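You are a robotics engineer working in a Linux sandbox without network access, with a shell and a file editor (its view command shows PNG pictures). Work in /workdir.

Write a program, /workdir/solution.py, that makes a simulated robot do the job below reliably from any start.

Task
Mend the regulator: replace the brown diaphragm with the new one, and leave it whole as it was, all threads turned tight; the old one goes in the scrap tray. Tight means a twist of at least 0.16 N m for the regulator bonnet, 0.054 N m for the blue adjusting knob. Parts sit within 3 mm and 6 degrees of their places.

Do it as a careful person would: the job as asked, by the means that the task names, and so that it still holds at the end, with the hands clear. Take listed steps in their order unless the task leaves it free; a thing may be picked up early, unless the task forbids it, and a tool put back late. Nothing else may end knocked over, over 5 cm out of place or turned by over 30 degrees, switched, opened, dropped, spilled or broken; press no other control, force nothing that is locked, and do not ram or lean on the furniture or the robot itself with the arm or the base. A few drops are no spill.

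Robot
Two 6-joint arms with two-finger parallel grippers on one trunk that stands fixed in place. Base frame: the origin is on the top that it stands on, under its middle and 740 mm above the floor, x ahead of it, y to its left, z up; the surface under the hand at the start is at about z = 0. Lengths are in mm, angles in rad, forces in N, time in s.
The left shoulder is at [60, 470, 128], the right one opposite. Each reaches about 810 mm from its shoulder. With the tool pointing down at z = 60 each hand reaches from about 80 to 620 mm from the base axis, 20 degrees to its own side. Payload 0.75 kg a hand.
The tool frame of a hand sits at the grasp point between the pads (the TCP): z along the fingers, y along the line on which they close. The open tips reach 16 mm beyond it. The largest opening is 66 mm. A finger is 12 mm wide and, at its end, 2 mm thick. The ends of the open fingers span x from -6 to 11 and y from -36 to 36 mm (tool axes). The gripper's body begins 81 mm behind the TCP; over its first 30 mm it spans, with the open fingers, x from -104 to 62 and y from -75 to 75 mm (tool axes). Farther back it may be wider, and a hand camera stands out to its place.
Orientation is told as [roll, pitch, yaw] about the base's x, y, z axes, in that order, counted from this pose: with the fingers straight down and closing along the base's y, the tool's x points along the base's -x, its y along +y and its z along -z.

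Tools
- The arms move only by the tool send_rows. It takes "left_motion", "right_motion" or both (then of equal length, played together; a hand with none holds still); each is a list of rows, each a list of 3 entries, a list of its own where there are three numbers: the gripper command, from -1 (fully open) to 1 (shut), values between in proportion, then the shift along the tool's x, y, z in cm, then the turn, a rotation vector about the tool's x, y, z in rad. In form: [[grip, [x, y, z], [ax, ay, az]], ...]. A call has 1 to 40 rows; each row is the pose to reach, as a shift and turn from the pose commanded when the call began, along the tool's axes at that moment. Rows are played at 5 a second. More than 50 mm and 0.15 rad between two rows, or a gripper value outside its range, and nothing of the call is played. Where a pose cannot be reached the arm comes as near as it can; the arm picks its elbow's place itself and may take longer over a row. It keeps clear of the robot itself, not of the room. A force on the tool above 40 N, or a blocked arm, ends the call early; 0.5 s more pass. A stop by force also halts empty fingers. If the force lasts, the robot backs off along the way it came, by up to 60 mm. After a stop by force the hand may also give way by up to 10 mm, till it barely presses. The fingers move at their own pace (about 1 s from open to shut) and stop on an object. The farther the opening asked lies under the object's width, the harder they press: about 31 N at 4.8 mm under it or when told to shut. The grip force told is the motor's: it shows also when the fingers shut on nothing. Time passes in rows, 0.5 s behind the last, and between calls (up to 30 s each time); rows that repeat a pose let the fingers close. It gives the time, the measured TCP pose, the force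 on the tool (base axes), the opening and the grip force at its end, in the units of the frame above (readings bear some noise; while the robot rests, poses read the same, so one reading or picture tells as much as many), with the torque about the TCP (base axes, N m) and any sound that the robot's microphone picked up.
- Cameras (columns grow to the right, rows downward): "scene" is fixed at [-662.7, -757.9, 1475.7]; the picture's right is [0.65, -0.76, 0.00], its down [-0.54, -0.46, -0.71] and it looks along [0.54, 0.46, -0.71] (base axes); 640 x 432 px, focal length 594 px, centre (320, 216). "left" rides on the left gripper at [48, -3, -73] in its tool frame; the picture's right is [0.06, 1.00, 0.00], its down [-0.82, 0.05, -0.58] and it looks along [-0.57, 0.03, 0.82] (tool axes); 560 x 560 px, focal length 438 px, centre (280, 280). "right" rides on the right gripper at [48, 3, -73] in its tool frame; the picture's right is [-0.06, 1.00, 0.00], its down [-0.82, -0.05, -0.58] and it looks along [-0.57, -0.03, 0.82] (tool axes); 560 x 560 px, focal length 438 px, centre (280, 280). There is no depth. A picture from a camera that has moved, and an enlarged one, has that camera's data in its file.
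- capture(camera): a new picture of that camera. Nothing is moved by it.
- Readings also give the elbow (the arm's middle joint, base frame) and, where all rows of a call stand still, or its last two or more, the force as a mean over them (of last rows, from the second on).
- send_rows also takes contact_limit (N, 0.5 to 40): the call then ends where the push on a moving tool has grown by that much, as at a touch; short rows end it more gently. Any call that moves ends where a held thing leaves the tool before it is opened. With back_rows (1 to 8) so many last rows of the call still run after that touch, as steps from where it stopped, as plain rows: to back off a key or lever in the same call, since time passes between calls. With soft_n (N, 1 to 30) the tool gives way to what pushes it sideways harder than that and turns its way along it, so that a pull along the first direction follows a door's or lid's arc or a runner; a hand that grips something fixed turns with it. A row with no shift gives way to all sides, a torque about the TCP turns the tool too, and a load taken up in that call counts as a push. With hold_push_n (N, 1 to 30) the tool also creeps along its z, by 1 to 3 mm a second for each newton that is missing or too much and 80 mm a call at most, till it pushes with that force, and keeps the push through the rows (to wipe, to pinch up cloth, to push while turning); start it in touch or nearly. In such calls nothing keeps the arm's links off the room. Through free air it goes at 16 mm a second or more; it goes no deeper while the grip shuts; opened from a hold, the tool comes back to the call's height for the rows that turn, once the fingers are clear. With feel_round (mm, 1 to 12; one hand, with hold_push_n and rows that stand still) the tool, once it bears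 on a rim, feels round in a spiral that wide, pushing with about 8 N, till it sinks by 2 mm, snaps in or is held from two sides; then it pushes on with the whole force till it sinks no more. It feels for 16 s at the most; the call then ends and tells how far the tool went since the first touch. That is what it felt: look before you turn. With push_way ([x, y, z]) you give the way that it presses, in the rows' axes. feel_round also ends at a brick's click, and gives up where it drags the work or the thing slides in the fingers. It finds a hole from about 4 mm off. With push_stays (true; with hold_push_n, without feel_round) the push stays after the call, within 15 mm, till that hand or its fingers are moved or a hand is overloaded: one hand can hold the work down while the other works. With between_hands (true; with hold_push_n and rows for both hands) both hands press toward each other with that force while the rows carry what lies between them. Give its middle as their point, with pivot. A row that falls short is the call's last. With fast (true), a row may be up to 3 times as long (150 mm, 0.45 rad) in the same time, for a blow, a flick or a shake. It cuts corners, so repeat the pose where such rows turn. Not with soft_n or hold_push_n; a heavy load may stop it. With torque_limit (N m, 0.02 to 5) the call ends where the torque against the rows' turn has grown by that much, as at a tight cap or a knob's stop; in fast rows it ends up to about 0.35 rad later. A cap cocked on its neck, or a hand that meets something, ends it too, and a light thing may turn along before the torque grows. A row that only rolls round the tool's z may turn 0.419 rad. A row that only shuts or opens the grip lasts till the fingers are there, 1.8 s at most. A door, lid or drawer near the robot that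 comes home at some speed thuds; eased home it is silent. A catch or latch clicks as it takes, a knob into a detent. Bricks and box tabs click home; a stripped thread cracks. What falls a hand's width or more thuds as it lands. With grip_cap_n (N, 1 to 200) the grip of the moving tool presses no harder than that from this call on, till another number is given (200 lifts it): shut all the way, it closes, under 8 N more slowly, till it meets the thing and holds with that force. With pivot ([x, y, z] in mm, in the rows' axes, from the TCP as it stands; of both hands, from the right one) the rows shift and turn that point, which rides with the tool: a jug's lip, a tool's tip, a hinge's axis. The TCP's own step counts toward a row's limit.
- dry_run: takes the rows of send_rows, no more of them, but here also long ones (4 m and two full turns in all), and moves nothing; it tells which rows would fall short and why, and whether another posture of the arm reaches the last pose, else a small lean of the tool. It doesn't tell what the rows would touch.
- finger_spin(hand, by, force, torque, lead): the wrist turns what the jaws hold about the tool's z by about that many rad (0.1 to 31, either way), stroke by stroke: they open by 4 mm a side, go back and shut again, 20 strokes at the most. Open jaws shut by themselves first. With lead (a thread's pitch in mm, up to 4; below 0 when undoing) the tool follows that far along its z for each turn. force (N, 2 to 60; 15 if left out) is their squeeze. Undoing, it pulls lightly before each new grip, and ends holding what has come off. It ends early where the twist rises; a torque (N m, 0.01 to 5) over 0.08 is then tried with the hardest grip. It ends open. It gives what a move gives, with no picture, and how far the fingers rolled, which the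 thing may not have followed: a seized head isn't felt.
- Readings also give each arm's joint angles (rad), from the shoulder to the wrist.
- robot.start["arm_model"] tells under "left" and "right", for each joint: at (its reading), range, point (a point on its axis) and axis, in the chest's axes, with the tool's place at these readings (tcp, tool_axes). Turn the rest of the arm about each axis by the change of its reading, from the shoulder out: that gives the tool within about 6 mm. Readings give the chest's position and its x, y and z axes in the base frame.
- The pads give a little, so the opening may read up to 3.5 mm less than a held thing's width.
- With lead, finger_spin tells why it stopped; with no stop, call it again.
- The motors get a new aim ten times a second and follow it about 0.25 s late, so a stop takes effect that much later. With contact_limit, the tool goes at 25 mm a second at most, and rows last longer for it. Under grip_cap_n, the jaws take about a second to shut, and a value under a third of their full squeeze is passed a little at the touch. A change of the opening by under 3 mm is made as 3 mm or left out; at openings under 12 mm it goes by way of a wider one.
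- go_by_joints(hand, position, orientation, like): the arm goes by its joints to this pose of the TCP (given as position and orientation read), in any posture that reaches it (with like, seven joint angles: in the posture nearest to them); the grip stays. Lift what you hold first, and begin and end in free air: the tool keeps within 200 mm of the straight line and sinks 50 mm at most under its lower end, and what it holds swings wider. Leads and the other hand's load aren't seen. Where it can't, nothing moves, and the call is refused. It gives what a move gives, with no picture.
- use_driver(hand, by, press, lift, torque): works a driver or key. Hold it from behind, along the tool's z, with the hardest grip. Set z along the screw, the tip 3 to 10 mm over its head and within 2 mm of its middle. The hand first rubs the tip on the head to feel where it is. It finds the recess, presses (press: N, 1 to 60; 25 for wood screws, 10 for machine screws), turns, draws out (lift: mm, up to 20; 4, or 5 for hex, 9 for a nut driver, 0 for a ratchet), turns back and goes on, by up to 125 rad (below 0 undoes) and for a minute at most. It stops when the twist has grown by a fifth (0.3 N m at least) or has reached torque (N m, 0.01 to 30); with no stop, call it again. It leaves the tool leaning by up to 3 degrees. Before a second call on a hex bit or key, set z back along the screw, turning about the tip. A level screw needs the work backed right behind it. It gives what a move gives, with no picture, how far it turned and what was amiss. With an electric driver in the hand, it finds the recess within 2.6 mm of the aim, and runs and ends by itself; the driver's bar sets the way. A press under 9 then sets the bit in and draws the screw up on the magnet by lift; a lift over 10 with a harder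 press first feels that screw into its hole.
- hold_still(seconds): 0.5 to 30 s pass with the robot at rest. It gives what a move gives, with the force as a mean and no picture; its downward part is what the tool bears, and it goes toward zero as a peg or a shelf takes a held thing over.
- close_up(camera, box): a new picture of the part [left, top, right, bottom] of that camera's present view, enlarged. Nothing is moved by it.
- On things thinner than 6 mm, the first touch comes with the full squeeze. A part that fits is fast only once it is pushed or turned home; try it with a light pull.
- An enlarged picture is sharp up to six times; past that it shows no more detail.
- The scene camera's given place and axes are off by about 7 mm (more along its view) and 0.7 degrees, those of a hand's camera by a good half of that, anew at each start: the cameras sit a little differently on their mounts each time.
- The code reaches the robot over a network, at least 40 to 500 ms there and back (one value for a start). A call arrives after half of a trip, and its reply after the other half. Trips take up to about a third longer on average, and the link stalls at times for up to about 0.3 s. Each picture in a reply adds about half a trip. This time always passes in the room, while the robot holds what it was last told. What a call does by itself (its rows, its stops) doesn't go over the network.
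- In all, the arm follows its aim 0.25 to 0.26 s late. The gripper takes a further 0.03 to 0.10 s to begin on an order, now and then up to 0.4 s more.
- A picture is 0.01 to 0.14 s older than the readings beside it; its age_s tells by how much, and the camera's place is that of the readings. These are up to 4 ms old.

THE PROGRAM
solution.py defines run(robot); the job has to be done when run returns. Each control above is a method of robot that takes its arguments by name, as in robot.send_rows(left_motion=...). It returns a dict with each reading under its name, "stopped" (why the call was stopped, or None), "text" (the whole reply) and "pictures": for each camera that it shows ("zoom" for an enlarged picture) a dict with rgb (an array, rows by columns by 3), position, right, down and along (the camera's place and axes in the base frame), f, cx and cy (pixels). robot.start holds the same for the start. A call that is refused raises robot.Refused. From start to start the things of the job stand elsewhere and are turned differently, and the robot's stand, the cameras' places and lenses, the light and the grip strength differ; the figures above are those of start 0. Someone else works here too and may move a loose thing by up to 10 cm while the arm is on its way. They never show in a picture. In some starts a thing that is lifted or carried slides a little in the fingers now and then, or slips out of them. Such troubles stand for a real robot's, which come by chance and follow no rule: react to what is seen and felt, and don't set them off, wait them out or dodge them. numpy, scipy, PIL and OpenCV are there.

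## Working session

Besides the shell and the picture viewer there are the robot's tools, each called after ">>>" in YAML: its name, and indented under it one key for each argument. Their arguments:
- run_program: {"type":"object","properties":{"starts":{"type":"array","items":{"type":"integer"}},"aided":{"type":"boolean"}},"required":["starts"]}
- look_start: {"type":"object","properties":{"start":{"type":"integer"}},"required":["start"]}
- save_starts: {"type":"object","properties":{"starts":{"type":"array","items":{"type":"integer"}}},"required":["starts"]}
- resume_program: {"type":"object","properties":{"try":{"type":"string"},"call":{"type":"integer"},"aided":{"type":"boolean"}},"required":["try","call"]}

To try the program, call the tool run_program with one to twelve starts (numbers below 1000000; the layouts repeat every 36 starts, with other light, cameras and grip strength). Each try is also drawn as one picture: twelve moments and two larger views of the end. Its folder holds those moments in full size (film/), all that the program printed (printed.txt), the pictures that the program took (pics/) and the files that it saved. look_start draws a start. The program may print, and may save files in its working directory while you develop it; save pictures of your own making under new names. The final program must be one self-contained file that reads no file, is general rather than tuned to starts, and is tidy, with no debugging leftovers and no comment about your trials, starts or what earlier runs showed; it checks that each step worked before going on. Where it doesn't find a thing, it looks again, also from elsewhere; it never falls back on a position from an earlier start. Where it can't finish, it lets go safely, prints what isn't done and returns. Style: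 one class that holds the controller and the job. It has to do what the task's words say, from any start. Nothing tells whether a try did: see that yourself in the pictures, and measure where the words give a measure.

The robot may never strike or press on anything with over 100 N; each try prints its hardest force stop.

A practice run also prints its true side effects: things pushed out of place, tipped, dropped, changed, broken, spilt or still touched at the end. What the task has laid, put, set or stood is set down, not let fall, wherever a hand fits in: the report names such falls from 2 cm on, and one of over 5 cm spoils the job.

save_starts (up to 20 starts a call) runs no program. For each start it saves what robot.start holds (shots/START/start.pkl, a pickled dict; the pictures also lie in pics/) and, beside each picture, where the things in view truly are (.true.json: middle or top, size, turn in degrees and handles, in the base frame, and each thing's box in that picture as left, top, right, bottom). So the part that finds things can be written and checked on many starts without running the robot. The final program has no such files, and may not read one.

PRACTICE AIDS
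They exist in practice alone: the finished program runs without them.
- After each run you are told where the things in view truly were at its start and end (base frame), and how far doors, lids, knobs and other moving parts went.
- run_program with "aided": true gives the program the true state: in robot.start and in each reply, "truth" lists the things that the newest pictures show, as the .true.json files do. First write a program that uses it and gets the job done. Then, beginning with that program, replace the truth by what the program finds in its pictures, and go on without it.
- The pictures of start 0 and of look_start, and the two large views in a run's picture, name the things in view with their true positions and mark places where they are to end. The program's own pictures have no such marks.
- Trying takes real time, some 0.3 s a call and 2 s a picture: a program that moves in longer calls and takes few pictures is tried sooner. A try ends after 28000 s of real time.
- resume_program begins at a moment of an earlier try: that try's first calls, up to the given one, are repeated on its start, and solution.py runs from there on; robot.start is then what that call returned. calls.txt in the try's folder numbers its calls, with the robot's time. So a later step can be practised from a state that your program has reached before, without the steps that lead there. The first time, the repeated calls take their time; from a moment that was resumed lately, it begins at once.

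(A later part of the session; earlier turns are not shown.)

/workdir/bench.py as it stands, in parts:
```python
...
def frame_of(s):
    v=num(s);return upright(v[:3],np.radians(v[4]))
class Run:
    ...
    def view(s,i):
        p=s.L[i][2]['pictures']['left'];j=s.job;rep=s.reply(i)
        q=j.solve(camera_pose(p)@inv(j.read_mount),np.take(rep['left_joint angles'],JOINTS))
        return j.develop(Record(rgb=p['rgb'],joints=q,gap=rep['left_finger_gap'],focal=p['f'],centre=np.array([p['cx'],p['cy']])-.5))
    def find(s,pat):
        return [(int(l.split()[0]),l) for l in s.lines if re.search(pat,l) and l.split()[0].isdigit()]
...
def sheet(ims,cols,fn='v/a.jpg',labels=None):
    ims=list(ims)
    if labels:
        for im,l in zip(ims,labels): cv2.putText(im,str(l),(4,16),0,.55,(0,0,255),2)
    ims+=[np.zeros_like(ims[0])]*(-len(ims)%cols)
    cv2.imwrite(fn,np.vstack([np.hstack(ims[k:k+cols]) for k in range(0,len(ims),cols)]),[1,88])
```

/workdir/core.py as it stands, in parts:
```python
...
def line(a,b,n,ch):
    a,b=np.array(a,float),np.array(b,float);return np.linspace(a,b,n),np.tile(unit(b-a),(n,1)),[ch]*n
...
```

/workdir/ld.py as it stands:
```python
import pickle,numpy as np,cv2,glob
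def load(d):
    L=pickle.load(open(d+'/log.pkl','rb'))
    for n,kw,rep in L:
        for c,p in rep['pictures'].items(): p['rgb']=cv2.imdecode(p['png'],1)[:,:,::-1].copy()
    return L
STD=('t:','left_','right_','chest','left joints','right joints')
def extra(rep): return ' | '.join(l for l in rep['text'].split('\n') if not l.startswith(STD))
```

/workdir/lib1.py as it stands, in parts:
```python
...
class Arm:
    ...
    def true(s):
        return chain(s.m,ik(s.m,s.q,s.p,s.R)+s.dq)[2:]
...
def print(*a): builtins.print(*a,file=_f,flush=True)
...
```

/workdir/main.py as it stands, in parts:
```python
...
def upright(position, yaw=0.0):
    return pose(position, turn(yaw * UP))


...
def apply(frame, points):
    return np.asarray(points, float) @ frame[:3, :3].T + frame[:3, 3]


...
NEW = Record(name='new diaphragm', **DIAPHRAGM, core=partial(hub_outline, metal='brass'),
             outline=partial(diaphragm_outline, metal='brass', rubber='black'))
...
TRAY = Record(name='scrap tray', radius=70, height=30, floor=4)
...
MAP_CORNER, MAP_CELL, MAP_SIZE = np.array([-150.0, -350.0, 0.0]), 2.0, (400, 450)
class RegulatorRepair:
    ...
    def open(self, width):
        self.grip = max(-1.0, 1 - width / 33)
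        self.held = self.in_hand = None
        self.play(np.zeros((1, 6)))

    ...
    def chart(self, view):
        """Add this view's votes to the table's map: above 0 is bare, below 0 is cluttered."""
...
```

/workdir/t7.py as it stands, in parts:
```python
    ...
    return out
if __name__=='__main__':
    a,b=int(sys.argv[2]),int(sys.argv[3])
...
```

```bash
cd /workdir && sed -n 900,1500p main.py
```

```text
        things = self.obstacles()
        room = norm(cells[:, None, :2] - things[:, :2], axis=2) - things[:, 2]
        wanted = np.where(things[:, 3] > 80, 105, 50 + part.height / 2)
        reach = (cells - self.shoulder)[:, :2]
        inside = reach @ [np.sin(WAIST_RANGE[1]), np.cos(WAIST_RANGE[1])]
        lacks = [(10, part.radius + 25 - bare), (1.5, 85 - bare), (4, (wanted - room).max(1)),
                 (20, part.radius + 20 - room.min(1)), (20, 30 - inside),
                 (10, abs(norm(reach, axis=1) - 360) - 165)]
        cost = sum(weight * np.maximum(0, lack) for weight, lack in lacks)
        cost += 0.25 * norm(cells - self.regulator[:3, 3], axis=1)
        for _ in range(12):
            best = cost.argmin()
            yield cost[best] / 5, pose(cells[best])
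            cost[norm(cells - cells[best], axis=1) < 35] = np.inf

    # ------------------------------------------------------------ handling parts

    def grasps(self, part, place, leans=LEANS):
        """Tool poses to take a part at a place, or to stand it there, each with a cost."""
        grip = self.in_hand if self.held else pose(PADS, DOWN)
        point = apply(place, (0 if self.held else part.pinch) * UP)
        outward = bearing(point - self.shoulder)
        if self.mounted(place):
            options = [(bearing(self.regulator[:3, 0]) + roll, 0.0, abs(roll))
                       for roll in (0, -0.8, 0.8)]
        else:
            options = [(outward + roll, lean, 2 * abs(roll) + 80 * lean + 15 * (lean > UPRIGHT))
                       for roll in np.arange(-2.7, 2.8, 0.3) for lean in leans]
        things = self.obstacles((part, TRAY) if self.binned(place) else (part,))
        for yaw, lean, cost in options:
            rise = (part.radius if self.held else 8) * np.sin(lean)
            tool = leaning(point + rise * UP, yaw, lean, yaw) @ inv(grip)
            cost += 25 * sum(norm(difference(tool, tried) / [30, 30, 30, 0.7, 0.7, 0.7]) < 1
                             for tried in self.blocked)
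            yield cost + self.crowding(tool, part.opening, things), tool

    def choose(self, part, grasps):
        """The cheapest of these tool poses that the arm reaches and can draw back from."""
        for _, tool in sorted(grasps, key=lambda option: option[0]):
            ends = (tool, tool @ pose(-(part.height - part.pinch + 30) * UP))
            reachable = all(self.posture(end, MARGIN + SPARE) is not None for end in ends)
            if reachable and self.admits(tool):
                return tool
        raise RuntimeError(f'the place for the {part.name} is out of reach')

    def pick(self, part):
        """Take hold of a part, looking at it anew on the way down; False if that fails."""
        self.open(part.opening)
        place = self.places[part.name]
        grasp = self.choose(part, self.grasps(part, place))
        above = part.height - part.pinch + 24
        if not self.travel(grasp @ pose(-above * UP)):
            self.blocked.append(grasp)
            return False
        for back in (above, 0, 0):
            found = self.detect(self.look(), part, place, 40)
            if found is None or (back == 0 and apart(found, place) > 6):
                self.move(self.tool @ pose(-(above - back) * UP), 12)
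                self.relocate(part)
                return False
            shift = apply(found, part.pinch * UP) - apply(place, part.pinch * UP)
            place = self.places[part.name] = found
            grasp = pose(shift) @ grasp
            if norm(shift) > 15:
                return False
            if back:
                self.settle(grasp @ pose(-back * UP), 2.0, 3.0)
                self.move(raised(grasp, 2), 8)
            elif self.settle(grasp, 1.1, 1.4, tries=0):
                break
            if not self.settle(grasp, 0.9, 1.2) and not self.settle(grasp, 2.0, 2.0, tries=0):
                break
        if self.settle(grasp, 2.0, 2.0, tries=0):
            self.shut(part.squeeze)
            if self.take(part, place):
                return self.lift(place[2, 3] + (18 if self.mounted(place) else 12))
        self.blocked.append(grasp)
        self.move(grasp @ pose(-above * UP), 8)
        return False

    def take(self, part, place):
        """Begin to carry the part that the jaws have shut on; False if they have missed it."""
        if not self.gripping(part.width):
            self.open(part.opening)
            return False
        view = self.look()
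        place = inv(view.tool) @ place
        axis = DOWN @ place[:3, 2]
        guess = pose(place[:3, 3] * [1, 0, 1], DOWN @ turn([0, np.arctan2(axis[0], axis[2]), 0]))
        fit = self.fit(view, part.outline, view.tool @ guess, [1.5, 0.7, 0.7, 0.015, 0.02, 0.001],
                       CLOSING_IN, pose(part.pinch * UP))
        self.held = part
        self.in_hand = self.grasped = inv(view.tool) @ fit.pose if fit.share > 0.5 else guess
        return True

    def inspect(self):
        """See whether the held part has slid or swung in the fingers; False if it is gone."""
        part = self.held
        self.places[part.name] = self.tool @ self.in_hand
        if not self.gripping(part.width):
            self.open(part.opening)
            return False
        view = self.look()
        best, best_score = self.in_hand, 0.45
        for lean, slide in itertools.product((0, 0.17, -0.17, 0.34, -0.34), (0, 4, 8, -4, 12, 16, 21)):
            guess = pose(PADS, turn([0, lean, 0])) @ pose(slide * UP - PADS) @ self.grasped
            fit = self.fit(view, part.outline, view.tool @ guess, [0.5, 0.7, 3, 0.015, 0.12, 0.001],
                           CLOSING_IN, pose(apply(inv(guess), PADS)))
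            score = fit.share - 0.004 * abs(slide) - 0.3 * abs(lean)
            if score > best_score and fit.hits > 25:
                best, best_score = inv(view.tool) @ fit.pose, score
            if best_score > 0.85:
                break
        self.in_hand = best
        self.places[part.name] = view.tool @ best
        return True

    def lift(self, height):
        """Raise the held part till its foot is at this height; it is let go if it sticks."""
        rise = max(0.0, height - (self.tool @ self.in_hand)[2, 3])
        goal = raised(self.tool, rise)
        if self.posture(goal) is None:
            goal = self.tool @ pose(-rise * UP)
        self.move(goal, 8)
        if self.held and self.gripping(self.held.width) and self.tool[2, 3] < goal[2, 3] - 8:
            self.release(self.held)
        return self.held is not None

    def release(self, part):
        """Let go and draw the hand straight back; the part's pose as then seen, or None."""
        place = self.tool @ self.in_hand
        self.relax()
        self.open(part.opening)
        self.move(self.tool @ pose(-(part.height - part.pinch + 26) * UP), 8)
        found = self.detect(self.look(), part, place, 40)
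        self.places[part.name] = place if found is None else found
        return found

    def carry(self, place, height):
        """Carry the held part to a height above a place; False if it does not get there."""
        return self.travel(raised(place, height) @ inv(self.in_hand)) and self.inspect()

    def set_down(self, part, place):
        """Lower the held part onto a place and let go; its pose as then seen, or None."""
        if not self.move(raised(place, 4) @ inv(self.in_hand), 8) or not self.inspect():
            return None
        self.creep(place[2, 3] - 0.5, self.in_hand[:3, 3])
        return self.release(part)

    def over_tray(self, spot):
        """Whether all that the last view shows round a spot is the tray's yellow."""
        flat = self.flatten(self.view, self.yellow(self.view), spot[:3, 3] - [34, 34, 0], 2.0, (35, 35))
        return (flat > 0.5).sum() > max(40, 12 * (flat < -0.5).sum())

    def park(self, part):
        """Stand the held part on a bare spot of the table."""
        grasps = [(cost + more, tool) for cost, spot in self.bare_spots(part)
                  for more, tool in self.grasps(part, spot, leans=[0.0])]
        place = self.choose(part, grasps) @ self.in_hand
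        found = self.set_down(part, place) if self.carry(place, 22) else None
        if self.held:
            self.table[norm(self.cells() - place[:3, 3], axis=2) < 10] = 0
        return found is not None and tilt(found) < 0.15

    def discard(self, part):
        """Lay the held part in the scrap tray."""
        spot = raised(self.places[TRAY.name], TRAY.floor)
        place = self.choose(part, self.grasps(part, spot)) @ self.in_hand
        if not self.carry(place, TRAY.height + 10):
            return False
        if not self.over_tray(spot):
            self.relocate(TRAY)
            return False
        found = self.set_down(part, place)
        return found is not None and apart(found, spot) < 25

    def align(self, part, height, across):
        """Bring the held part over the regulator's axis, by sight of both; True if it was there.

        The last of the way is a swing of the shoulder, so the goal lies on that swing.
        """
        site, foot = self.site(self.view), self.in_hand[:3, 3]
        low = RIM if height < RIM + 5 else height
        joints = self.posture(raised(site, low) @ inv(self.in_hand))
        if joints is None:
            raise RuntimeError('the regulator is out of reach')
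        goal = self.chain(joints + self.swing(height - low, joints, foot))[0]
        if self.settle(goal, 1.3 * across, 1.6, foot, tries=0):
            return True
        if self.tool[2, 3] > goal[2, 3] + 7:
            self.move(raised(goal, 3), 6)
        self.settle(goal, across, max(1.3, 2 * across), foot)
        return False

    def install(self, part):
        """Lower the held part into its place in the regulator and see that it is seated."""
        things = self.obstacles()
        clear = things[norm(things[:, :2] - self.regulator[:2, 3], axis=1) < 20, 3].max() + 8
        stages = [clear, RIM + 15] if clear > RIM + 28 else [clear]
        if tilt(self.in_hand) < UPRIGHT:
            if not self.carry(self.regulator, clear + 4):
                return False
            for _ in range(10):
                if tilt(self.in_hand) > UPRIGHT:
                    break
                if self.lowered(part):
                    found = self.release(part)
                    return found is not None and self.seated(part, found)
                if stages:
                    self.align(part, stages.pop(0), 1.0)
                elif self.align(part, RIM + 3, part.play):
                    self.creep(self.site(self.view)[2, 3] + part.drop, self.in_hand[:3, 3])
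                if not self.inspect():
                    return False
            self.lift(clear)
        if self.inspect():
            self.park(part)
        return False

    def lowered(self, part):
        place = inv(self.site(self.view)) @ self.places[part.name]
        return place[2, 3] < part.drop + 1.5 and tilt(place) < 0.1

    def bring(self, part, deliver):
        """Pick a part up and deliver it, starting over whenever a check fails."""
        for _ in range(8):
            if self.bumps > 2:
                raise RuntimeError('the hand keeps running into something')
            if self.held is None:
                screwed = part is BONNET and self.mounted(self.places[part.name])
                if not (self.unscrew_bonnet() if screwed else self.pick(part)):
                    continue
            if self.inspect() and deliver(part):
                return
        raise RuntimeError(f'the {part.name} could not be put in its place')

    # ------------------------------------------------------------ threads

    def grip_thread(self, thread, wrist):
        """Shut the jaws on the knob or the bonnet, on its axis and with the wrist at this angle."""
        self.open(BONNET.opening)
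        self.roll(self.joints[5] - wrist)
        yaw = bearing(-self.tool[:3, 0])
        goal = upright(apply(self.regulator, thread.pinch * UP), yaw) @ HANGING @ pose(-PADS)
        if abs(goal[2, 3] - self.tool[2, 3]) > 8:
            self.move(goal, 10)
        self.settle(goal, 0.8, 1.5)
        self.shut(200)
        if not self.gripping(BONNET.width + 1):
            raise RuntimeError(f'the {thread.name} could not be gripped')

    def knob_height(self):
        """Rise off the knob and measure the height of its top."""
        self.open(BONNET.opening)
        self.ascend(180)
        for height, yaw in ((180, 0.0), (195, 0.7), (195, -0.7), (220, 0.0)):
            self.move(raised(self.regulator, height) @ upright([0, 0, 0], yaw) @ HANGING)
            view = self.look()
            site = self.site(view)
            fit = self.fit(view, knob_outline, raised(site, 53), [0.3, 0.3, 5, 0.002, 0.002, 0.001],
                           [5, 3, 1.5, 0.8])
            if fit.share > 0.5:
                return (inv(site) @ fit.pose)[2, 3] + BONNET.height
        raise RuntimeError('the knob is not to be seen on the regulator')

    def unscrew(self, thread, angle):
        strokes = int(np.ceil(angle / 4.4))
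        for _ in range(strokes):
            self.grip_thread(thread, 1.7 - angle / strokes)
            self.roll(-angle / strokes, 0.25, -angle / strokes * PITCH / (2 * np.pi))

    def unscrew_bonnet(self):
        """Turn the bonnet off its thread and lift it over the spring."""
        angle = 2 * np.pi * (BONNET.seat - self.places[BONNET.name][2, 3]) / PITCH + 4.4
        for _ in range(5):
            self.unscrew(BONNET_THREAD, max(angle, 2.0))
            before = self.tool
            self.move(raised(before, 7) @ upright([0, 0, 0], -0.15), 2)
            rise = self.tool[2, 3] - before[2, 3]
            if rise > 4:
                self.places[BONNET.name] = raised(self.regulator, BONNET.seat + rise)
                taken = self.take(BONNET, self.places[BONNET.name])
                return taken and self.lift(SPRING.seat + SPRING.height + 8)
            self.move(before, 2)
            angle = 4.0
        raise RuntimeError('the bonnet did not come off')

    def tighten(self, thread):
        """Turn in strokes till the twist rises, then in small steps; True once it is enough."""
        for _ in range(int(thread.turns * 2 * np.pi / 3.8) + 5):
            self.grip_thread(thread, 2.2)
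            if self.roll(3.8, 0.1, 3.8 * PITCH / (2 * np.pi), torque_limit=thread.brake):
                continue
            twists = [self.twist()]
            while len(twists) < 12 and np.mean(twists[-2:]) < thread.twist:
                self.roll(0.035)
                twists.append(self.twist())
            if np.mean(twists[-2:]) >= thread.least:
                self.relax()
                return True
        return False

    def twist(self):
        return self.reply['left_ft_torque'][2]

    # ------------------------------------------------------------ the job

    def prepare(self):
        """Find everything; a new diaphragm that takes a leaning hand is first stood closer."""
        self.clear_right_hand()
        self.find_regulator()
        self.calibrate()
        views = list(self.survey())
        for view in views:
            self.chart(view)
        self.search(TRAY, views)
        self.search(NEW, views)
        grasp = self.choose(NEW, self.grasps(NEW, self.places[NEW.name]))
        for part, height in ((OLD, OLD.seat), (SPRING, SPRING.seat), (BONNET, CLOSED)):
            self.places[part.name] = raised(self.regulator, height)
        if tilt(grasp) > UPRIGHT:
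            self.bring(NEW, self.park)

    def back_off_knob(self):
        self.travel(raised(self.regulator, 185) @ HANGING)
        self.closed_height = self.knob_height()
        missing = KNOB_THREAD.turns
        for _ in range(3):
            self.unscrew(KNOB_THREAD, 2 * np.pi * missing)
            self.open_height = self.knob_height()
            missing = KNOB_THREAD.turns - (self.open_height - self.closed_height) / PITCH
            if missing < 0.8:
                return
        raise RuntimeError('the knob did not turn')

    def close_bonnet(self):
        """Screw the bonnet on; where it comes tight too high, it is taken off and set on anew."""
        for _ in range(3):
            self.bring(BONNET, self.install)
            tight = self.tighten(BONNET_THREAD)
            rise = self.knob_height() - self.open_height
            if tight and rise < 1.2:
                return
            self.places[BONNET.name] = raised(self.regulator, CLOSED + max(0.0, rise))
        raise RuntimeError('the bonnet did not come tight')

    def close_knob(self):
        for _ in range(2):
            if self.tighten(KNOB_THREAD) and abs(self.knob_height() - self.closed_height) < 1.2:
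                return
        raise RuntimeError('the knob did not come tight at its former height')

    def withdraw(self):
        """Put down whatever is still held and take the hand clear."""
        for _ in range(3):
            with suppress(RuntimeError):
                if self.held and self.inspect():
                    self.park(self.held)
        if self.held:
            down = inv(self.aim)[:3, :3] @ -UP * (self.tool @ self.in_hand)[2, 3]
            self.play(np.outer(np.linspace(0, 1, 21)[1:], [*down, 0, 0, 0]), contact_limit=15)
        self.open(66)
        self.ascend(SAFE_HEIGHT - 40)

    def run(self):
        steps = [('find the regulator, the new diaphragm and the tray', self.prepare),
                 ('back off the knob', self.back_off_knob),
                 ('take off the bonnet', partial(self.bring, BONNET, self.park)),
                 ('take out the spring', partial(self.bring, SPRING, self.park)),
                 ('scrap the brown diaphragm', partial(self.bring, OLD, self.discard)),
                 ('fit the new diaphragm', partial(self.bring, NEW, self.install)),
                 ('put back the spring', partial(self.bring, SPRING, self.install)),
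                 ('put back and tighten the bonnet', self.close_bonnet),
                 ('tighten the knob', self.close_knob)]
        try:
            while steps:
                steps[0][1]()
                steps.pop(0)
            print('The regulator is mended.')
        except (RuntimeError, self.robot.Refused) as trouble:
            print(f'Stopped: {trouble}. Not done: ' + '; '.join(name for name, _ in steps) + '.')
        with suppress(self.robot.Refused):
            self.withdraw()


def run(robot):
    RegulatorRepair(robot).run()
```

View /workdir/start0/pics/000_scene.png

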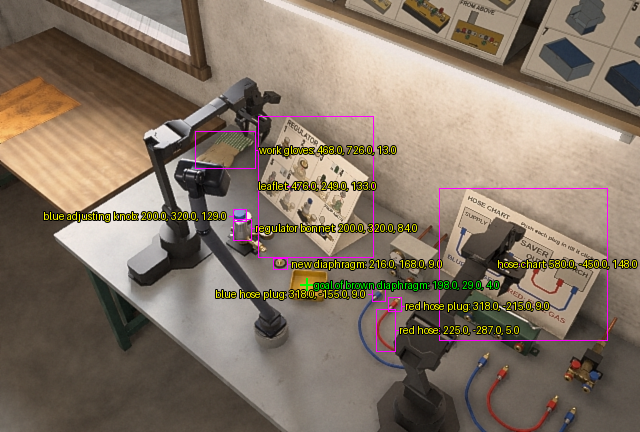

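```bash
cd /workdir && cat bench.py hook.py mk.sh dbg.sh pics.py dev/ed1.py | head -300; ls; ls shots/17 shots/17/pics; cat shots/17/pics/*scene*.true.json | head -120
```

```text
# offline access to recorded views, with each run's calibration taken from its dbg.txt
import re,glob,numpy as np,cv2,functools
from ld import load
import main as M
from main import *
np.set_printoptions(suppress=True,precision=2,linewidth=200)
num=lambda s:np.array([float(x) for x in re.findall(r'-?\d+\.?\d*(?:e-?\d+)?',s)])
def frame_of(s):
    v=num(s);return upright(v[:3],np.radians(v[4]))
class Run:
    def __init__(s,p):
        s.dir=sorted(glob.glob('runs/%s'%p))[-1];s.L=load(s.dir);s.lines=open(s.dir+'/dbg.txt').read().split('\n');s.name=p
        class R: start=s.L[0][2]
        j=s.job=RegulatorRepair(R)
        l=next(l for l in s.lines if '< calibrate' in l)
        m=re.search(r'offsets (\[.*?\]) mount (\[.*?\]) reg (<.*?>) gain (\[.*?\])',l)
        j.offsets=np.radians(num(m[1]));d=num(m[2])
        j.mount=pose(j.read_mount[:3,3]+d[:3],turn(d[3:]/57)@j.read_mount[:3,:3])
        j.regulator=frame_of(m[3]);j.gain=np.float32(num(m[4]))
    def reply(s,i): return next(s.L[k][2] for k in range(i,-1,-1) if 'left_joint angles' in s.L[k][2])
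    def view(s,i):
        p=s.L[i][2]['pictures']['left'];j=s.job;rep=s.reply(i)
        q=j.solve(camera_pose(p)@inv(j.read_mount),np.take(rep['left_joint angles'],JOINTS))
        return j.develop(Record(rgb=p['rgb'],joints=q,gap=rep['left_finger_gap'],focal=p['f'],centre=np.array([p['cx'],p['cy']])-.5))
    def find(s,pat):
        return [(int(l.split()[0]),l) for l in s.lines if re.search(pat,l) and l.split()[0].isdigit()]
    def truth(s,i,name):
        for k in range(i,-1,-1):
            for t in s.L[k][2].get('truth',[]):
                if t['name']==name and 'centre' in t: return t
def draw(j,v,shape,frame,z=1,im=None,col=(0,255,0)):
    if im is None: im=cv2.resize(v.rgb[:,:,::-1],None,fx=z,fy=z,interpolation=cv2.INTER_CUBIC).copy()
    eye=apply(inv(frame),v.camera[:3,3])
    for p in j.project(v,apply(frame,shape(eye)[0])):
        cv2.circle(im,tuple(np.int32(np.round(((p+.5)*z-.5)*16))),22,col,-1,cv2.LINE_AA,4)
    return im
def sheet(ims,cols,fn='v/a.jpg',labels=None):
    ims=list(ims)
    if labels:
        for im,l in zip(ims,labels): cv2.putText(im,str(l),(4,16),0,.55,(0,0,255),2)
    ims+=[np.zeros_like(ims[0])]*(-len(ims)%cols)
    cv2.imwrite(fn,np.vstack([np.hstack(ims[k:k+cols]) for k in range(0,len(ims),cols)]),[1,88])


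# ======== development hooks (not part of the final program) ========
import pickle as _pk, time as _tm, traceback as _tb
np.set_printoptions(suppress=True, precision=2, linewidth=220)
class Logged:
    def __init__(s,robot):
        s._r=robot; s.start=robot.start; s.Refused=robot.Refused; s.log=[('start',{},s._strip(robot.start))]; s.truth={}
    def _strip(s,rep):
        o=dict(rep); o['pictures']={c:{**{k:v for k,v in p.items() if k!='rgb'},'png':cv2.imencode('.png',p['rgb'][:,:,::-1])[1]} for c,p in rep.get('pictures',{}).items()}
        return o
    def __getattr__(s,n):
        f=getattr(s._r,n)
        def g(**kw):
            rep=f(**kw); s.log.append((n,kw,s._strip(rep)))
            x=' | '.join(l for l in rep['text'].split('\n') if not l.startswith(('t:','left_','right_','chest','left joints','right joints')))
            if n not in('capture','close_up') and (x.strip() or rep.get('stopped')): _p('!!',rep.get('stopped'),x[:300])
            for t in rep.get('truth',[]):
                if 'centre' in t and any(k in t['name'] for k in('diaph','bonnet','knob','spring','tray','leaflet')):
                    k=(t['centre'],t.get('tilt'))
                    if s.truth.get(t['name'])!=k: s.truth[t['name']]=k;_p('   TRUE',t['name'],t['centre'],'tilt',t.get('tilt'),t.get('foot_top_z'))
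            return rep
        return g
_D=Record(f=None,depth=0,robot=None)
def _p(*a):
    if _D.f: print('%4d'%(len(_D.robot.log)-1),' '*_D.depth,*a,file=_D.f,flush=True)
def _s(x):
    if isinstance(x,np.ndarray) and x.shape==(4,4): return '<%s t%.1f y%.0f>'%(x[:3,3].round(1),np.degrees(tilt(x)),np.degrees(bearing(x[:3,0]*np.sign(x[2,2]))))
    if isinstance(x,Record):
        if hasattr(x,'name'): return x.name
        if hasattr(x,'share'): return 'fit(%s %d %.2f)'%(_s(x.pose),x.hits,x.share)
        return 'view'
    if isinstance(x,(tuple,list)): return '('+','.join(map(_s,x))+')'
    if isinstance(x,(float,np.floating)): return '%.2f'%x
    if callable(x): return getattr(x,'__name__','f')
    return str(x)
def _wrap(name,big):
    f=getattr(RegulatorRepair,name)
    def g(self,*a,**k):
        if big: _p('>',name,*map(_s,a),'t=%s'%self.reply['t'])
        n=len(_D.robot.log);_D.depth+=1
        try: r=f(self,*a,**k)
        finally: _D.depth-=1
        x=''
        if name in('settle','move','creep'):
            if name=='settle' and len(_D.robot.log)==n and k.get('tries')==0: return r
            x='n=%d at %s'%(len(_D.robot.log)-n,_s(self.tool))
            if name!='creep' and a[0] is not None: x+=' err %s'%difference(a[0],self.tool)[:3].round(1)
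            x+=' F%s'%self.reply['left_wrist_force']
        if name=='inspect' and self.held: x='in_hand %s axis %s place %s'%(self.in_hand[:3,3],np.degrees(self.in_hand[:2,2]).round(1),_s(self.places[self.held.name]))
        if name=='shut': x='gap %s force %s'%(self.reply['left_finger_gap'],self.reply['left_gripper_force'])
        if name=='roll': x='q6 %.2f T%s F%s %s'%(self.joints[5],self.reply['left_ft_torque'],self.reply['left_wrist_force'],_s(self.tool))
        if name=='calibrate': x='offsets %s mount %s reg %s gain %s sag %s drag %s'%(np.degrees(self.offsets),difference(self.mount,self.read_mount)*[1,1,1,57,57,57],_s(self.regulator),self.gain,(self.sag*1e3).round(0),(self.drag*1e3).round(0))
        if name=='fit': _p('  fit',getattr(a[1],'__name__','part')[:6],_s(r));return r
        _p('<' if big else ' ',name,*([] if big or name in('move','settle','choose') else map(_s,a)),'->',_s(r),x)
        return r
    setattr(RegulatorRepair,name,g)
for _n in 'find_regulator calibrate search relocate pick set_down park discard install bring tighten unscrew release back_off_knob unscrew_bonnet close_bonnet close_knob withdraw'.split(): _wrap(_n,True)
for _n in 'move settle creep roll shut detect inspect spot_regulator site choose align seated lowered knob_height over_tray fit find_fingertips admits'.split(): _wrap(_n,False)
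def run(robot,out='dbg.txt'):
    _D.robot=robot=Logged(robot);_D.f=open(out,'w');_D.job=job=RegulatorRepair(robot);t=_tm.process_time()
    try: job.run()
    except Exception: _tb.print_exc();_p(_tb.format_exc())
    finally:
        print('calls',len(robot.log),'t',job.reply['t'],'cpu %.0f'%(_tm.process_time()-t))
        if out=='dbg.txt': _pk.dump(robot.log,open('log.pkl','wb'))
cd /workdir; cat main.py hook.py > solution.py; python3 -c "import solution"
# usage: dbg.sh run from to [fit]
d=$(ls -d /workdir/runs/$1* | tail -1); awk -v a=${2:-0} -v b=${3:-99999} '$1>=a && $1<=b' $d/dbg.txt | (if [ -z "$4" ]; then grep -v '  fit '; else cat; fi) | sed 's/  */ /g' | cut -c1-200
import sys,glob
from ld import *
from mont import mont
d=sys.argv[1] if sys.argv[1]!='last' else sorted(glob.glob('runs/*'))[-1]
L=load(d)
ims=[(i,list(r['pictures'].values())[0]['rgb'][:,:,::-1].copy()) for i,(n,k,r) in enumerate(L) if n in('capture','close_up')]
sc=float(sys.argv[2]);cols=int(sys.argv[3])
if len(sys.argv)>4: ims=eval('ims'+sys.argv[4]) if sys.argv[4][0]=='[' else [m for m in ims if m[0] in eval(sys.argv[4]+',')]
o=[]
for i,m in ims:
    m=cv2.resize(m,None,fx=sc,fy=sc,interpolation=cv2.INTER_AREA if sc<1 else cv2.INTER_CUBIC);cv2.putText(m,str(i),(4,18),0,.6,(0,255,0),2);o.append(m)
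cv2.imwrite('v/a.jpg',mont(o,cols),[1,90]);print(len(o))
import re
s=open('main.py').read()
def rep(a,b,n=1):
    global s
    assert s.count(a)==n,(s.count(a),a)
    s=s.replace(a,b)
def meth(name,new):
    """replace a whole method (with decorator kept)"""
    global s
    m=re.search(r'    def %s\(.*?(?=\n    (?:def |@|# ---)|\n\ndef run)'%name,s,re.S)
    assert m,name
    s=s[:m.start()]+new.strip('\n')+'\n'+s[m.end():]
bench.py
cal1.pkl
cal1.py
cal25.pkl
core.py
dbg.sh
dev
devlog.py
geo10.py
geo2.pkl
geo2.py
geo3.py
geo4.py
geo5.py
geo6.py
geo7.py
geo8.py
geo9.py
hook.py
last.sh
lay.py
ld.py
lib1.py
lib2.py
main.py
mk.sh
mont.py
old
pics
pics.py
rp.py
runs
shots
solution.py
start0
t1.py
t10.py
t11.py
t12.py
t13.py
t14.py
t2.py
t3.py
t4.py
t5.py
t6.py
t7.py
t8.py
t9.py
v
shots/17:
pics
start.pkl

shots/17/pics:
000_left.json
000_left.png
000_left.true.json
000_right.json
000_right.png
000_right.true.json
000_scene.json
000_scene.png
000_scene.true.json
{"time_s": 0.0, "things": [{"name": "new diaphragm", "centre": [15.0, 186.0, 9.0], "size": [44.0, 44.0, 18.0], "yaw": 165.0, "tilt": 0, "foot_top_z": [0.0, 18.0], "box": [200, 297, 217, 311]}, {"name": "regulator bonnet", "centre": [150.0, 320.0, 84.0], "size": [59.0, 59.0, 64.0], "yaw": -90.0, "tilt": 0, "foot_top_z": [52.0, 116.0], "box": [230, 220, 254, 251]}, {"name": "blue adjusting knob", "centre": [150.0, 320.0, 129.0], "size": [42.0, 42.0, 40.0], "yaw": -90.0, "tilt": 0, "foot_top_z": [109.0, 149.0], "box": [231, 207, 249, 224]}, {"name": "scrap tray", "top": [166.0, 94.0, 4.0], "size": [104.0, 94.0], "yaw": -166.0}, {"name": "leaflet", "centre": [354.0, 363.0, 133.0], "size": [420.0, 193.0, 265.0], "yaw": -88.0, "tilt": 0, "foot_top_z": [0.0, 265.0], "box": [246, 123, 373, 283]}, {"name": "hose chart", "centre":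 [530.0, -450.0, 148.0], "size": [420.0, 103.0, 296.0], "yaw": -90.0, "tilt": 0, "foot_top_z": [0.0, 296.0], "box": [505, 207, 640, 432]}, {"name": "red hose plug", "centre": [268.0, -360.0, 9.0], "size": [20.0, 17.0, 56.0], "yaw": -90.0, "tilt": 90, "foot_top_z": [0.0, 17.0], "box": [453, 417, 483, 432]}, {"name": "red hose", "centre": [175.0, -287.0, 5.0], "corners": [[150.0, -239.0, 4.0], [157.0, -342.0, 4.0], [238.0, -360.0, 9.0], [238.0, -215.0, 9.0]], "top_z": 9.0, "box": [365, 376, 455, 432]}, {"name": "red hose plug", "centre": [268.0, -215.0, 9.0], "size": [20.0, 17.0, 56.0], "yaw": -90.0, "tilt": 90, "foot_top_z": [0.0, 17.0], "box": [399, 365, 427, 381]}, {"name": "blue hose plug", "centre": [268.0, -155.0, 9.0], "size": [20.0, 17.0, 56.0], "yaw": -90.0, "tilt": 90, "foot_top_z": [0.0, 17.0], "box": [388, 347, 407, 361]}]}
```

```bash
cd /workdir && cat > t15.py <<'E'
import json,numpy as np
for s in range(36):
    T={}
    for c in('scene','left','right'):
        for t in json.load(open(f'shots/{s}/pics/000_{c}.true.json'))['things']: T.setdefault(t['name'],t)
    g=lambda n:(T[n].get('centre') or T[n].get('top')) if n in T else None
    r=np.array(g('regulator bonnet')[:2]);L=T.get('leaflet')
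    o=f"{s:2d} reg {r} y{T['regulator bonnet']['yaw']:.0f} new {g('new diaphragm')} tray {g('scrap tray')}"
    if L:
        y=np.radians(L['yaw']);u=np.array([np.cos(y),np.sin(y)]);n=np.array([-u[1],u[0]]);d=r-L['centre'][:2]
        o+=f" leaf {L['centre'][:2]} y{L['yaw']:.0f} sz{L['size']} along {d@u:.0f} front {-(d@n)-L['size'][1]/2:.0f}"
    print(o, [ (n[:6],g(n)[:2]) for n in T if not any(k in n for k in('hose','leaf','diaph','bonnet','knob','tray'))])
E
python3 t15.py
```

```text
 0 reg [200. 320.] y-90 new [216.0, 168.0, 9.0] tray [198.0, 29.0, 4.0] leaf [476.0, 249.0] y-101 sz[420.0, 193.0, 265.0] along -17 front 188 [('work g', [468.0, 726.0])]
 1 reg [250.  70.] y-90 new [147.0, 52.0, 9.0] tray [314.0, -83.0, 4.0] leaf [513.0, 117.0] y-95 sz[420.0, 193.0, 265.0] along 70 front 161 [('work g', [518.0, 476.0])]
 2 reg [150. 320.] y-90 new [36.0, 145.0, 9.0] tray [272.0, 44.0, 4.0] leaf [384.0, 376.0] y-77 sz[420.0, 193.0, 265.0] along 2 front 144 [('work g', [418.0, 726.0])]
 3 reg [250. 270.] y-90 new [278.0, 164.0, 9.0] tray [223.0, -16.0, 4.0] leaf [491.0, 175.0] y-74 sz[420.0, 193.0, 265.0] along -158 front 109 []
 4 reg [300. 120.] y-90 new [342.0, -29.0, 9.0] tray [218.0, -81.0, 4.0] leaf [629.0, 160.0] y-90 sz[420.0, 193.0, 265.0] along 40 front 232 [('work g', [568.0, 526.0])]
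 5 reg [250. 270.] y-90 new [134.0, 163.0, 9.0] tray [264.0, 97.0, 4.0] leaf [530.0, 190.0] y-81 sz[420.0, 193.0, 265.0] along -123 front 168 []
 6 reg [250. 270.] y-90 new [266.0, 45.0, 9.0] tray [51.0, 131.0, 4.0] leaf [462.0, 173.0] y-86 sz[420.0, 193.0, 265.0] along -112 front 108 [('work g', [518.0, 676.0])]
 7 reg [250. 220.] y-90 new [183.0, 131.0, 9.0] tray [171.0, -69.0, 4.0] leaf [454.0, 286.0] y-87 sz[420.0, 193.0, 265.0] along 55 front 111 [('work g', [518.0, 626.0])]
 8 reg [300. 270.] y-90 new [332.0, 93.0, 9.0] tray [214.0, 51.0, 4.0] leaf [545.0, 211.0] y-101 sz[420.0, 193.0, 265.0] along -11 front 155 []
 9 reg [200. 120.] y-90 new [152.0, -41.0, 9.0] tray [141.0, -166.0, 4.0] leaf [413.0, 178.0] y-86 sz[420.0, 193.0, 265.0] along 43 front 120 [('work g', [468.0, 526.0])]
10 reg [250. 170.] y-90 new [148.0, 179.0, 9.0] tray [298.0, -147.0, 4.0] leaf [439.0, 195.0] y-99 sz[420.0, 193.0, 265.0] along 54 front 86 [('work g', [518.0, 576.0])]
11 reg [200. 320.] y-90 new [83.0, 223.0, 9.0] tray [208.0, 124.0, 4.0] leaf [439.0, 266.0] y-84 sz[420.0, 193.0, 265.0] along -79 front 136 []
12 reg [200. 320.] y-90 new [273.0, 139.0, 9.0] tray [89.0, 130.0, 15.0] leaf [506.0, 381.0] y-97 sz[420.0, 193.0, 265.0] along 98 front 200 []
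13 reg [300. 120.] y-90 new [195.0, 81.0, 9.0] tray [222.0, -150.0, 4.0] leaf [574.0, 34.0] y-100 sz[420.0, 193.0, 265.0] along -37 front 188 []
14 reg [200. 120.] y-90 new [300.0, 148.0, 9.0] tray [152.0, -120.0, 4.0] leaf [460.0, 62.0] y-93 sz[420.0, 193.0, 265.0] along -44 front 166 [('work g', [468.0, 526.0])]
15 reg [250.  70.] y-90 new [167.0, 30.0, 9.0] tray [187.0, -104.0, 4.0] leaf [497.0, 76.0] y-105 sz[420.0, 193.0, 265.0] along 70 front 141 [('work g', [518.0, 476.0])]
16 reg [300. 120.] y-90 new [117.0, -2.0, 9.0] tray [363.0, -61.0, 4.0] leaf [611.0, 139.0] y-86 sz[420.0, 193.0, 265.0] along -3 front 215 [('work g', [568.0, 526.0])]
17 reg [150. 320.] y-90 new [15.0, 186.0, 9.0] tray [166.0, 94.0, 4.0] leaf [354.0, 363.0] y-88 sz[420.0, 193.0, 265.0] along 36 front 109 []
18 reg [150. 320.] y-90 new [108.0, 51.0, 9.0] tray [26.0, 231.0, 15.0] leaf [419.0, 334.0] y-89 sz[420.0, 193.0, 265.0] along 9 front 173 []
19 reg [300. 270.] y-90 new [298.0, 100.0, 9.0] tray [292.0, -27.0, 4.0] leaf [556.0, 197.0] y-109 sz[420.0, 193.0, 265.0] along 14 front 169 [('work g', [568.0, 676.0])]
20 reg [300. 120.] y-90 new [155.0, -24.0, 9.0] tray [272.0, -88.0, 4.0] leaf [574.0, 19.0] y-93 sz[420.0, 193.0, 265.0] along -87 front 182 []
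21 reg [300. 220.] y-90 new [278.0, 22.0, 9.0] tray [386.0, -53.0, 4.0] []
22 reg [250. 170.] y-90 new [284.0, -6.0, 9.0] tray [219.0, -134.0, 4.0] leaf [570.0, 202.0] y-93 sz[420.0, 193.0, 265.0] along 49 front 221 []
23 reg [250. 220.] y-90 new [280.0, -84.0, 9.0] tray [306.0, 62.0, 4.0] leaf [567.0, 263.0] y-93 sz[420.0, 193.0, 265.0] along 60 front 218 [('work g', [518.0, 626.0])]
24 reg [250. 220.] y-90 new [183.0, 98.0, 9.0] tray [310.0, 70.0, 4.0] leaf [513.0, 150.0] y-91 sz[420.0, 193.0, 265.0] along -65 front 168 []
25 reg [250. 320.] y-90 new [274.0, 179.0, 9.0] tray [268.0, 18.0, 4.0] leaf [539.0, 296.0] y-84 sz[420.0, 193.0, 265.0] along -54 front 188 []
26 reg [300. 120.] y-90 new [174.0, 83.0, 9.0] tray [216.0, -50.0, 4.0] leaf [574.0, 159.0] y-83 sz[420.0, 193.0, 265.0] along 5 front 180 [('work g', [568.0, 526.0])]
27 reg [250.  70.] y-90 new [302.0, -123.0, 9.0] tray [131.0, 87.0, 4.0] leaf [558.0, 45.0] y-84 sz[420.0, 193.0, 265.0] along -57 front 207 [('work g', [518.0, 476.0])]
28 reg [250.  70.] y-90 new [210.0, -66.0, 9.0] tray [347.0, -117.0, 4.0] leaf [556.0, 61.0] y-91 sz[420.0, 193.0, 265.0] along -4 front 210 []
29 reg [300. 320.] y-90 new [378.0, 172.0, 9.0] tray [337.0, -6.0, 4.0] leaf [603.0, 281.0] y-97 sz[420.0, 193.0, 265.0] along -2 front 209 []
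30 reg [200. 120.] y-90 new [140.0, 35.0, 9.0] tray [247.0, -130.0, 4.0] leaf [512.0, 71.0] y-91 sz[420.0, 193.0, 265.0] along -44 front 216 [('work g', [468.0, 526.0])]
31 reg [300. 270.] y-90 new [246.0, 133.0, 9.0] tray [298.0, -36.0, 4.0] leaf [603.0, 307.0] y-82 sz[420.0, 193.0, 265.0] along -6 front 209 []
32 reg [200. 320.] y-90 new [118.0, 80.0, 9.0] tray [267.0, 80.0, 4.0] leaf [491.0, 256.0] y-101 sz[420.0, 193.0, 265.0] along -7 front 201 []
33 reg [250. 320.] y-90 new [212.0, 225.0, 9.0] tray [196.0, 94.0, 4.0] leaf [465.0, 360.0] y-73 sz[420.0, 193.0, 265.0] along -25 front 121 []
34 reg [250. 270.] y-90 new [113.0, 33.0, 9.0] tray [263.0, 122.0, 4.0] leaf [477.0, 192.0] y-92 sz[420.0, 193.0, 265.0] along -70 front 133 []
35 reg [200. 220.] y-90 new [163.0, 91.0, 9.0] tray [226.0, -100.0, 4.0] leaf [442.0, 168.0] y-94 sz[420.0, 193.0, 265.0] along -35 front 149 [('work g', [468.0, 626.0])]
```

```bash
cd /workdir && cat t13.py t14.py; ls runs | tail -20; ls runs/034_start17
```

```text
from bench import *
import sys
ims=[];lab=[]
for p in sys.argv[1:]:
    R=Run(p);j=R.job;end=R.find(r'> back_off_knob')[0][0]
    idx=[i for i in range(end+1) if R.L[i][0]=='capture']
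    for i in idx[1:]: j.chart(R.view(i))
    im=np.uint8(np.dstack([127+100*j.table]*3))
    px=lambda q:tuple(np.int32((np.array(q[:2])-MAP_CORNER[:2])/MAP_CELL))
    for t in R.L[0][2].get('truth',[])+[R.truth(end,n) for n in ('new diaphragm','scrap tray','regulator bonnet')]:
        if t and 'centre' in t: cv2.circle(im,px(t['centre']),3,(0,0,255),-1)
    cv2.circle(im,px(j.shoulder),5,(255,0,0),-1);cv2.circle(im,px([0,0]),24,(255,0,0),1)
    for r in (180,540): cv2.circle(im,px(j.shoulder),r//2,(255,0,0),1)
    cv2.line(im,px(j.shoulder),px(j.shoulder+900*np.array([np.cos(1.328),-np.sin(1.328),0])),(255,0,0),1)
    for i,l in R.find('bare_spot'): cv2.circle(im,px(num(l.split('->')[1])),8,(0,160,0),2)
    ims.append(np.ascontiguousarray(im.transpose(1,0,2)[::-1,::-1]));lab.append(p)
sheet(ims,4 if len(ims)>3 else len(ims),labels=lab)
from bench import *
import sys
ims=[];lab=[]
for p in sys.argv[1:]:
    R=Run(p);j=R.job;end=R.find(r'> back_off_knob')[0][0]
    idx=[i for i in range(end+1) if R.L[i][0]=='capture']
    for i in idx[1:]: j.chart(R.view(i))
    im=np.uint8(np.dstack([127+100*j.table]*3))
    px=lambda q:tuple(np.int32((np.array(q[:2])-MAP_CORNER[:2])/MAP_CELL))
    for part,n in((NEW,'new diaphragm'),(TRAY,'scrap tray')):
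        j.places[part.name]=frame_of([l for i,l in R.find('detect view '+n+'.*-> <') if i<=end][-1].split('->')[1])
    cv2.circle(im,px(j.shoulder),5,(255,0,0),-1)
    cv2.line(im,px(j.shoulder),px(j.shoulder+900*np.array([np.cos(1.328),-np.sin(1.328),0])),(255,0,0),1)
    for part,col in((BONNET,(255,0,0)),(SPRING,(0,160,0)),(NEW,(0,0,255))):
        j.held=part;j.admits=lambda t:True
        j.in_hand=inv(leaning([0,0,part.pinch],0,0.66*(part is NEW),0)@inv(pose(PADS,DOWN)))
        G=[(c+m,t) for c,spot in j.bare_spots(part) for m,t in j.grasps(part,spot,leans=[0.])];tool=j.choose(part,G)
        s=j.places[part.name]=tool@j.in_hand;cv2.circle(im,px(s[:3,3]),part.radius//2,col,2)
        print(p,part.name,s[:2,3].round(),'crowd %.1f'%j.crowding(tool,part.opening,j.obstacles()))
        for q in apply(tool,j.hull(part.opening)): cv2.circle(im,px(q),2 if q[2]<60 else 1,col,-1)
    ims.append(np.ascontiguousarray(im.transpose(1,0,2)[::-1,::-1])[40:]);lab.append(p)
sheet(ims,4 if len(ims)>3 else len(ims),labels=lab)
027_start5
028_start0
029_start2
030_start2
030_start4
030_start9
031_start4
031_start9
032_start4
032_start9
033_start17
033_start4
033_start6
033_start9
034_start10
034_start11
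034_start12
034_start17
034_start2
034_start9
calls.txt
dbg.txt
film
film.png
log.pkl
pics
printed.txt
solution.py
```

```bash
cd /workdir && cat > t13.py <<'E'
from bench import *
import sys,json
def truth(R):
    s=int(R.dir.split('start')[1])%36;T={}
    for c in('scene','left','right'):
        for t in json.load(open(f'shots/{s}/pics/000_{c}.true.json'))['things']: T.setdefault(t['name'],t)
    return T
px=lambda q:tuple(np.int32((np.array(q[:2])-MAP_CORNER[:2])/MAP_CELL))
def box(im,t,col=(0,0,255)):
    F=upright(t.get('centre') or t['top'],np.radians(t['yaw']));a,b=np.array(t['size'][:2])/2
    cv2.polylines(im,[np.int32([px(apply(F,[x*a,y*b,0])) for x,y in((1,1),(1,-1),(-1,-1),(-1,1))])],True,col,1)
def charted(p):
    R=Run(p);j=R.job;end=R.find(r'> (back_off_knob|bring)')[0][0]
    idx=[i for i in range(end+1) if R.L[i][0]=='capture']
    for i in idx[1:]: j.chart(R.view(i))
    for part,n in((NEW,'new diaphragm'),(TRAY,'scrap tray')):
        j.places[part.name]=frame_of([l for i,l in R.find('detect view '+n+'.*-> <') if i<=end][-1].split('->')[1])
    return R,j
def decorate(im,R,j):
    for n,t in truth(R).items():
        if 'size' in t and 'yaw' in t: box(im,t)
    cv2.circle(im,px(j.shoulder),5,(255,0,0),-1);cv2.circle(im,px([0,0]),24,(255,0,0),1)
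    for r in (180,540): cv2.circle(im,px(j.shoulder),r//2,(255,0,0),1)
    cv2.line(im,px(j.shoulder),px(j.shoulder+900*np.array([np.cos(1.328),-np.sin(1.328),0])),(255,0,0),1)
    return np.ascontiguousarray(im.transpose(1,0,2)[::-1,::-1])
if __name__=='__main__':
    ims=[];lab=[]
    for p in sys.argv[1:]:
        R,j=charted(p)
        im=np.uint8(np.dstack([127+40*np.clip(j.table,-3,3)]*3))
        ims.append(decorate(im,R,j));lab.append(p)
    sheet(ims,4 if len(ims)>3 else len(ims),labels=lab)
E
python3 t13.py 034_start10 034_start11 034_start12 034_start17 034_start2 034_start9 033_start4 033_start6
```

```text
(no output)
```

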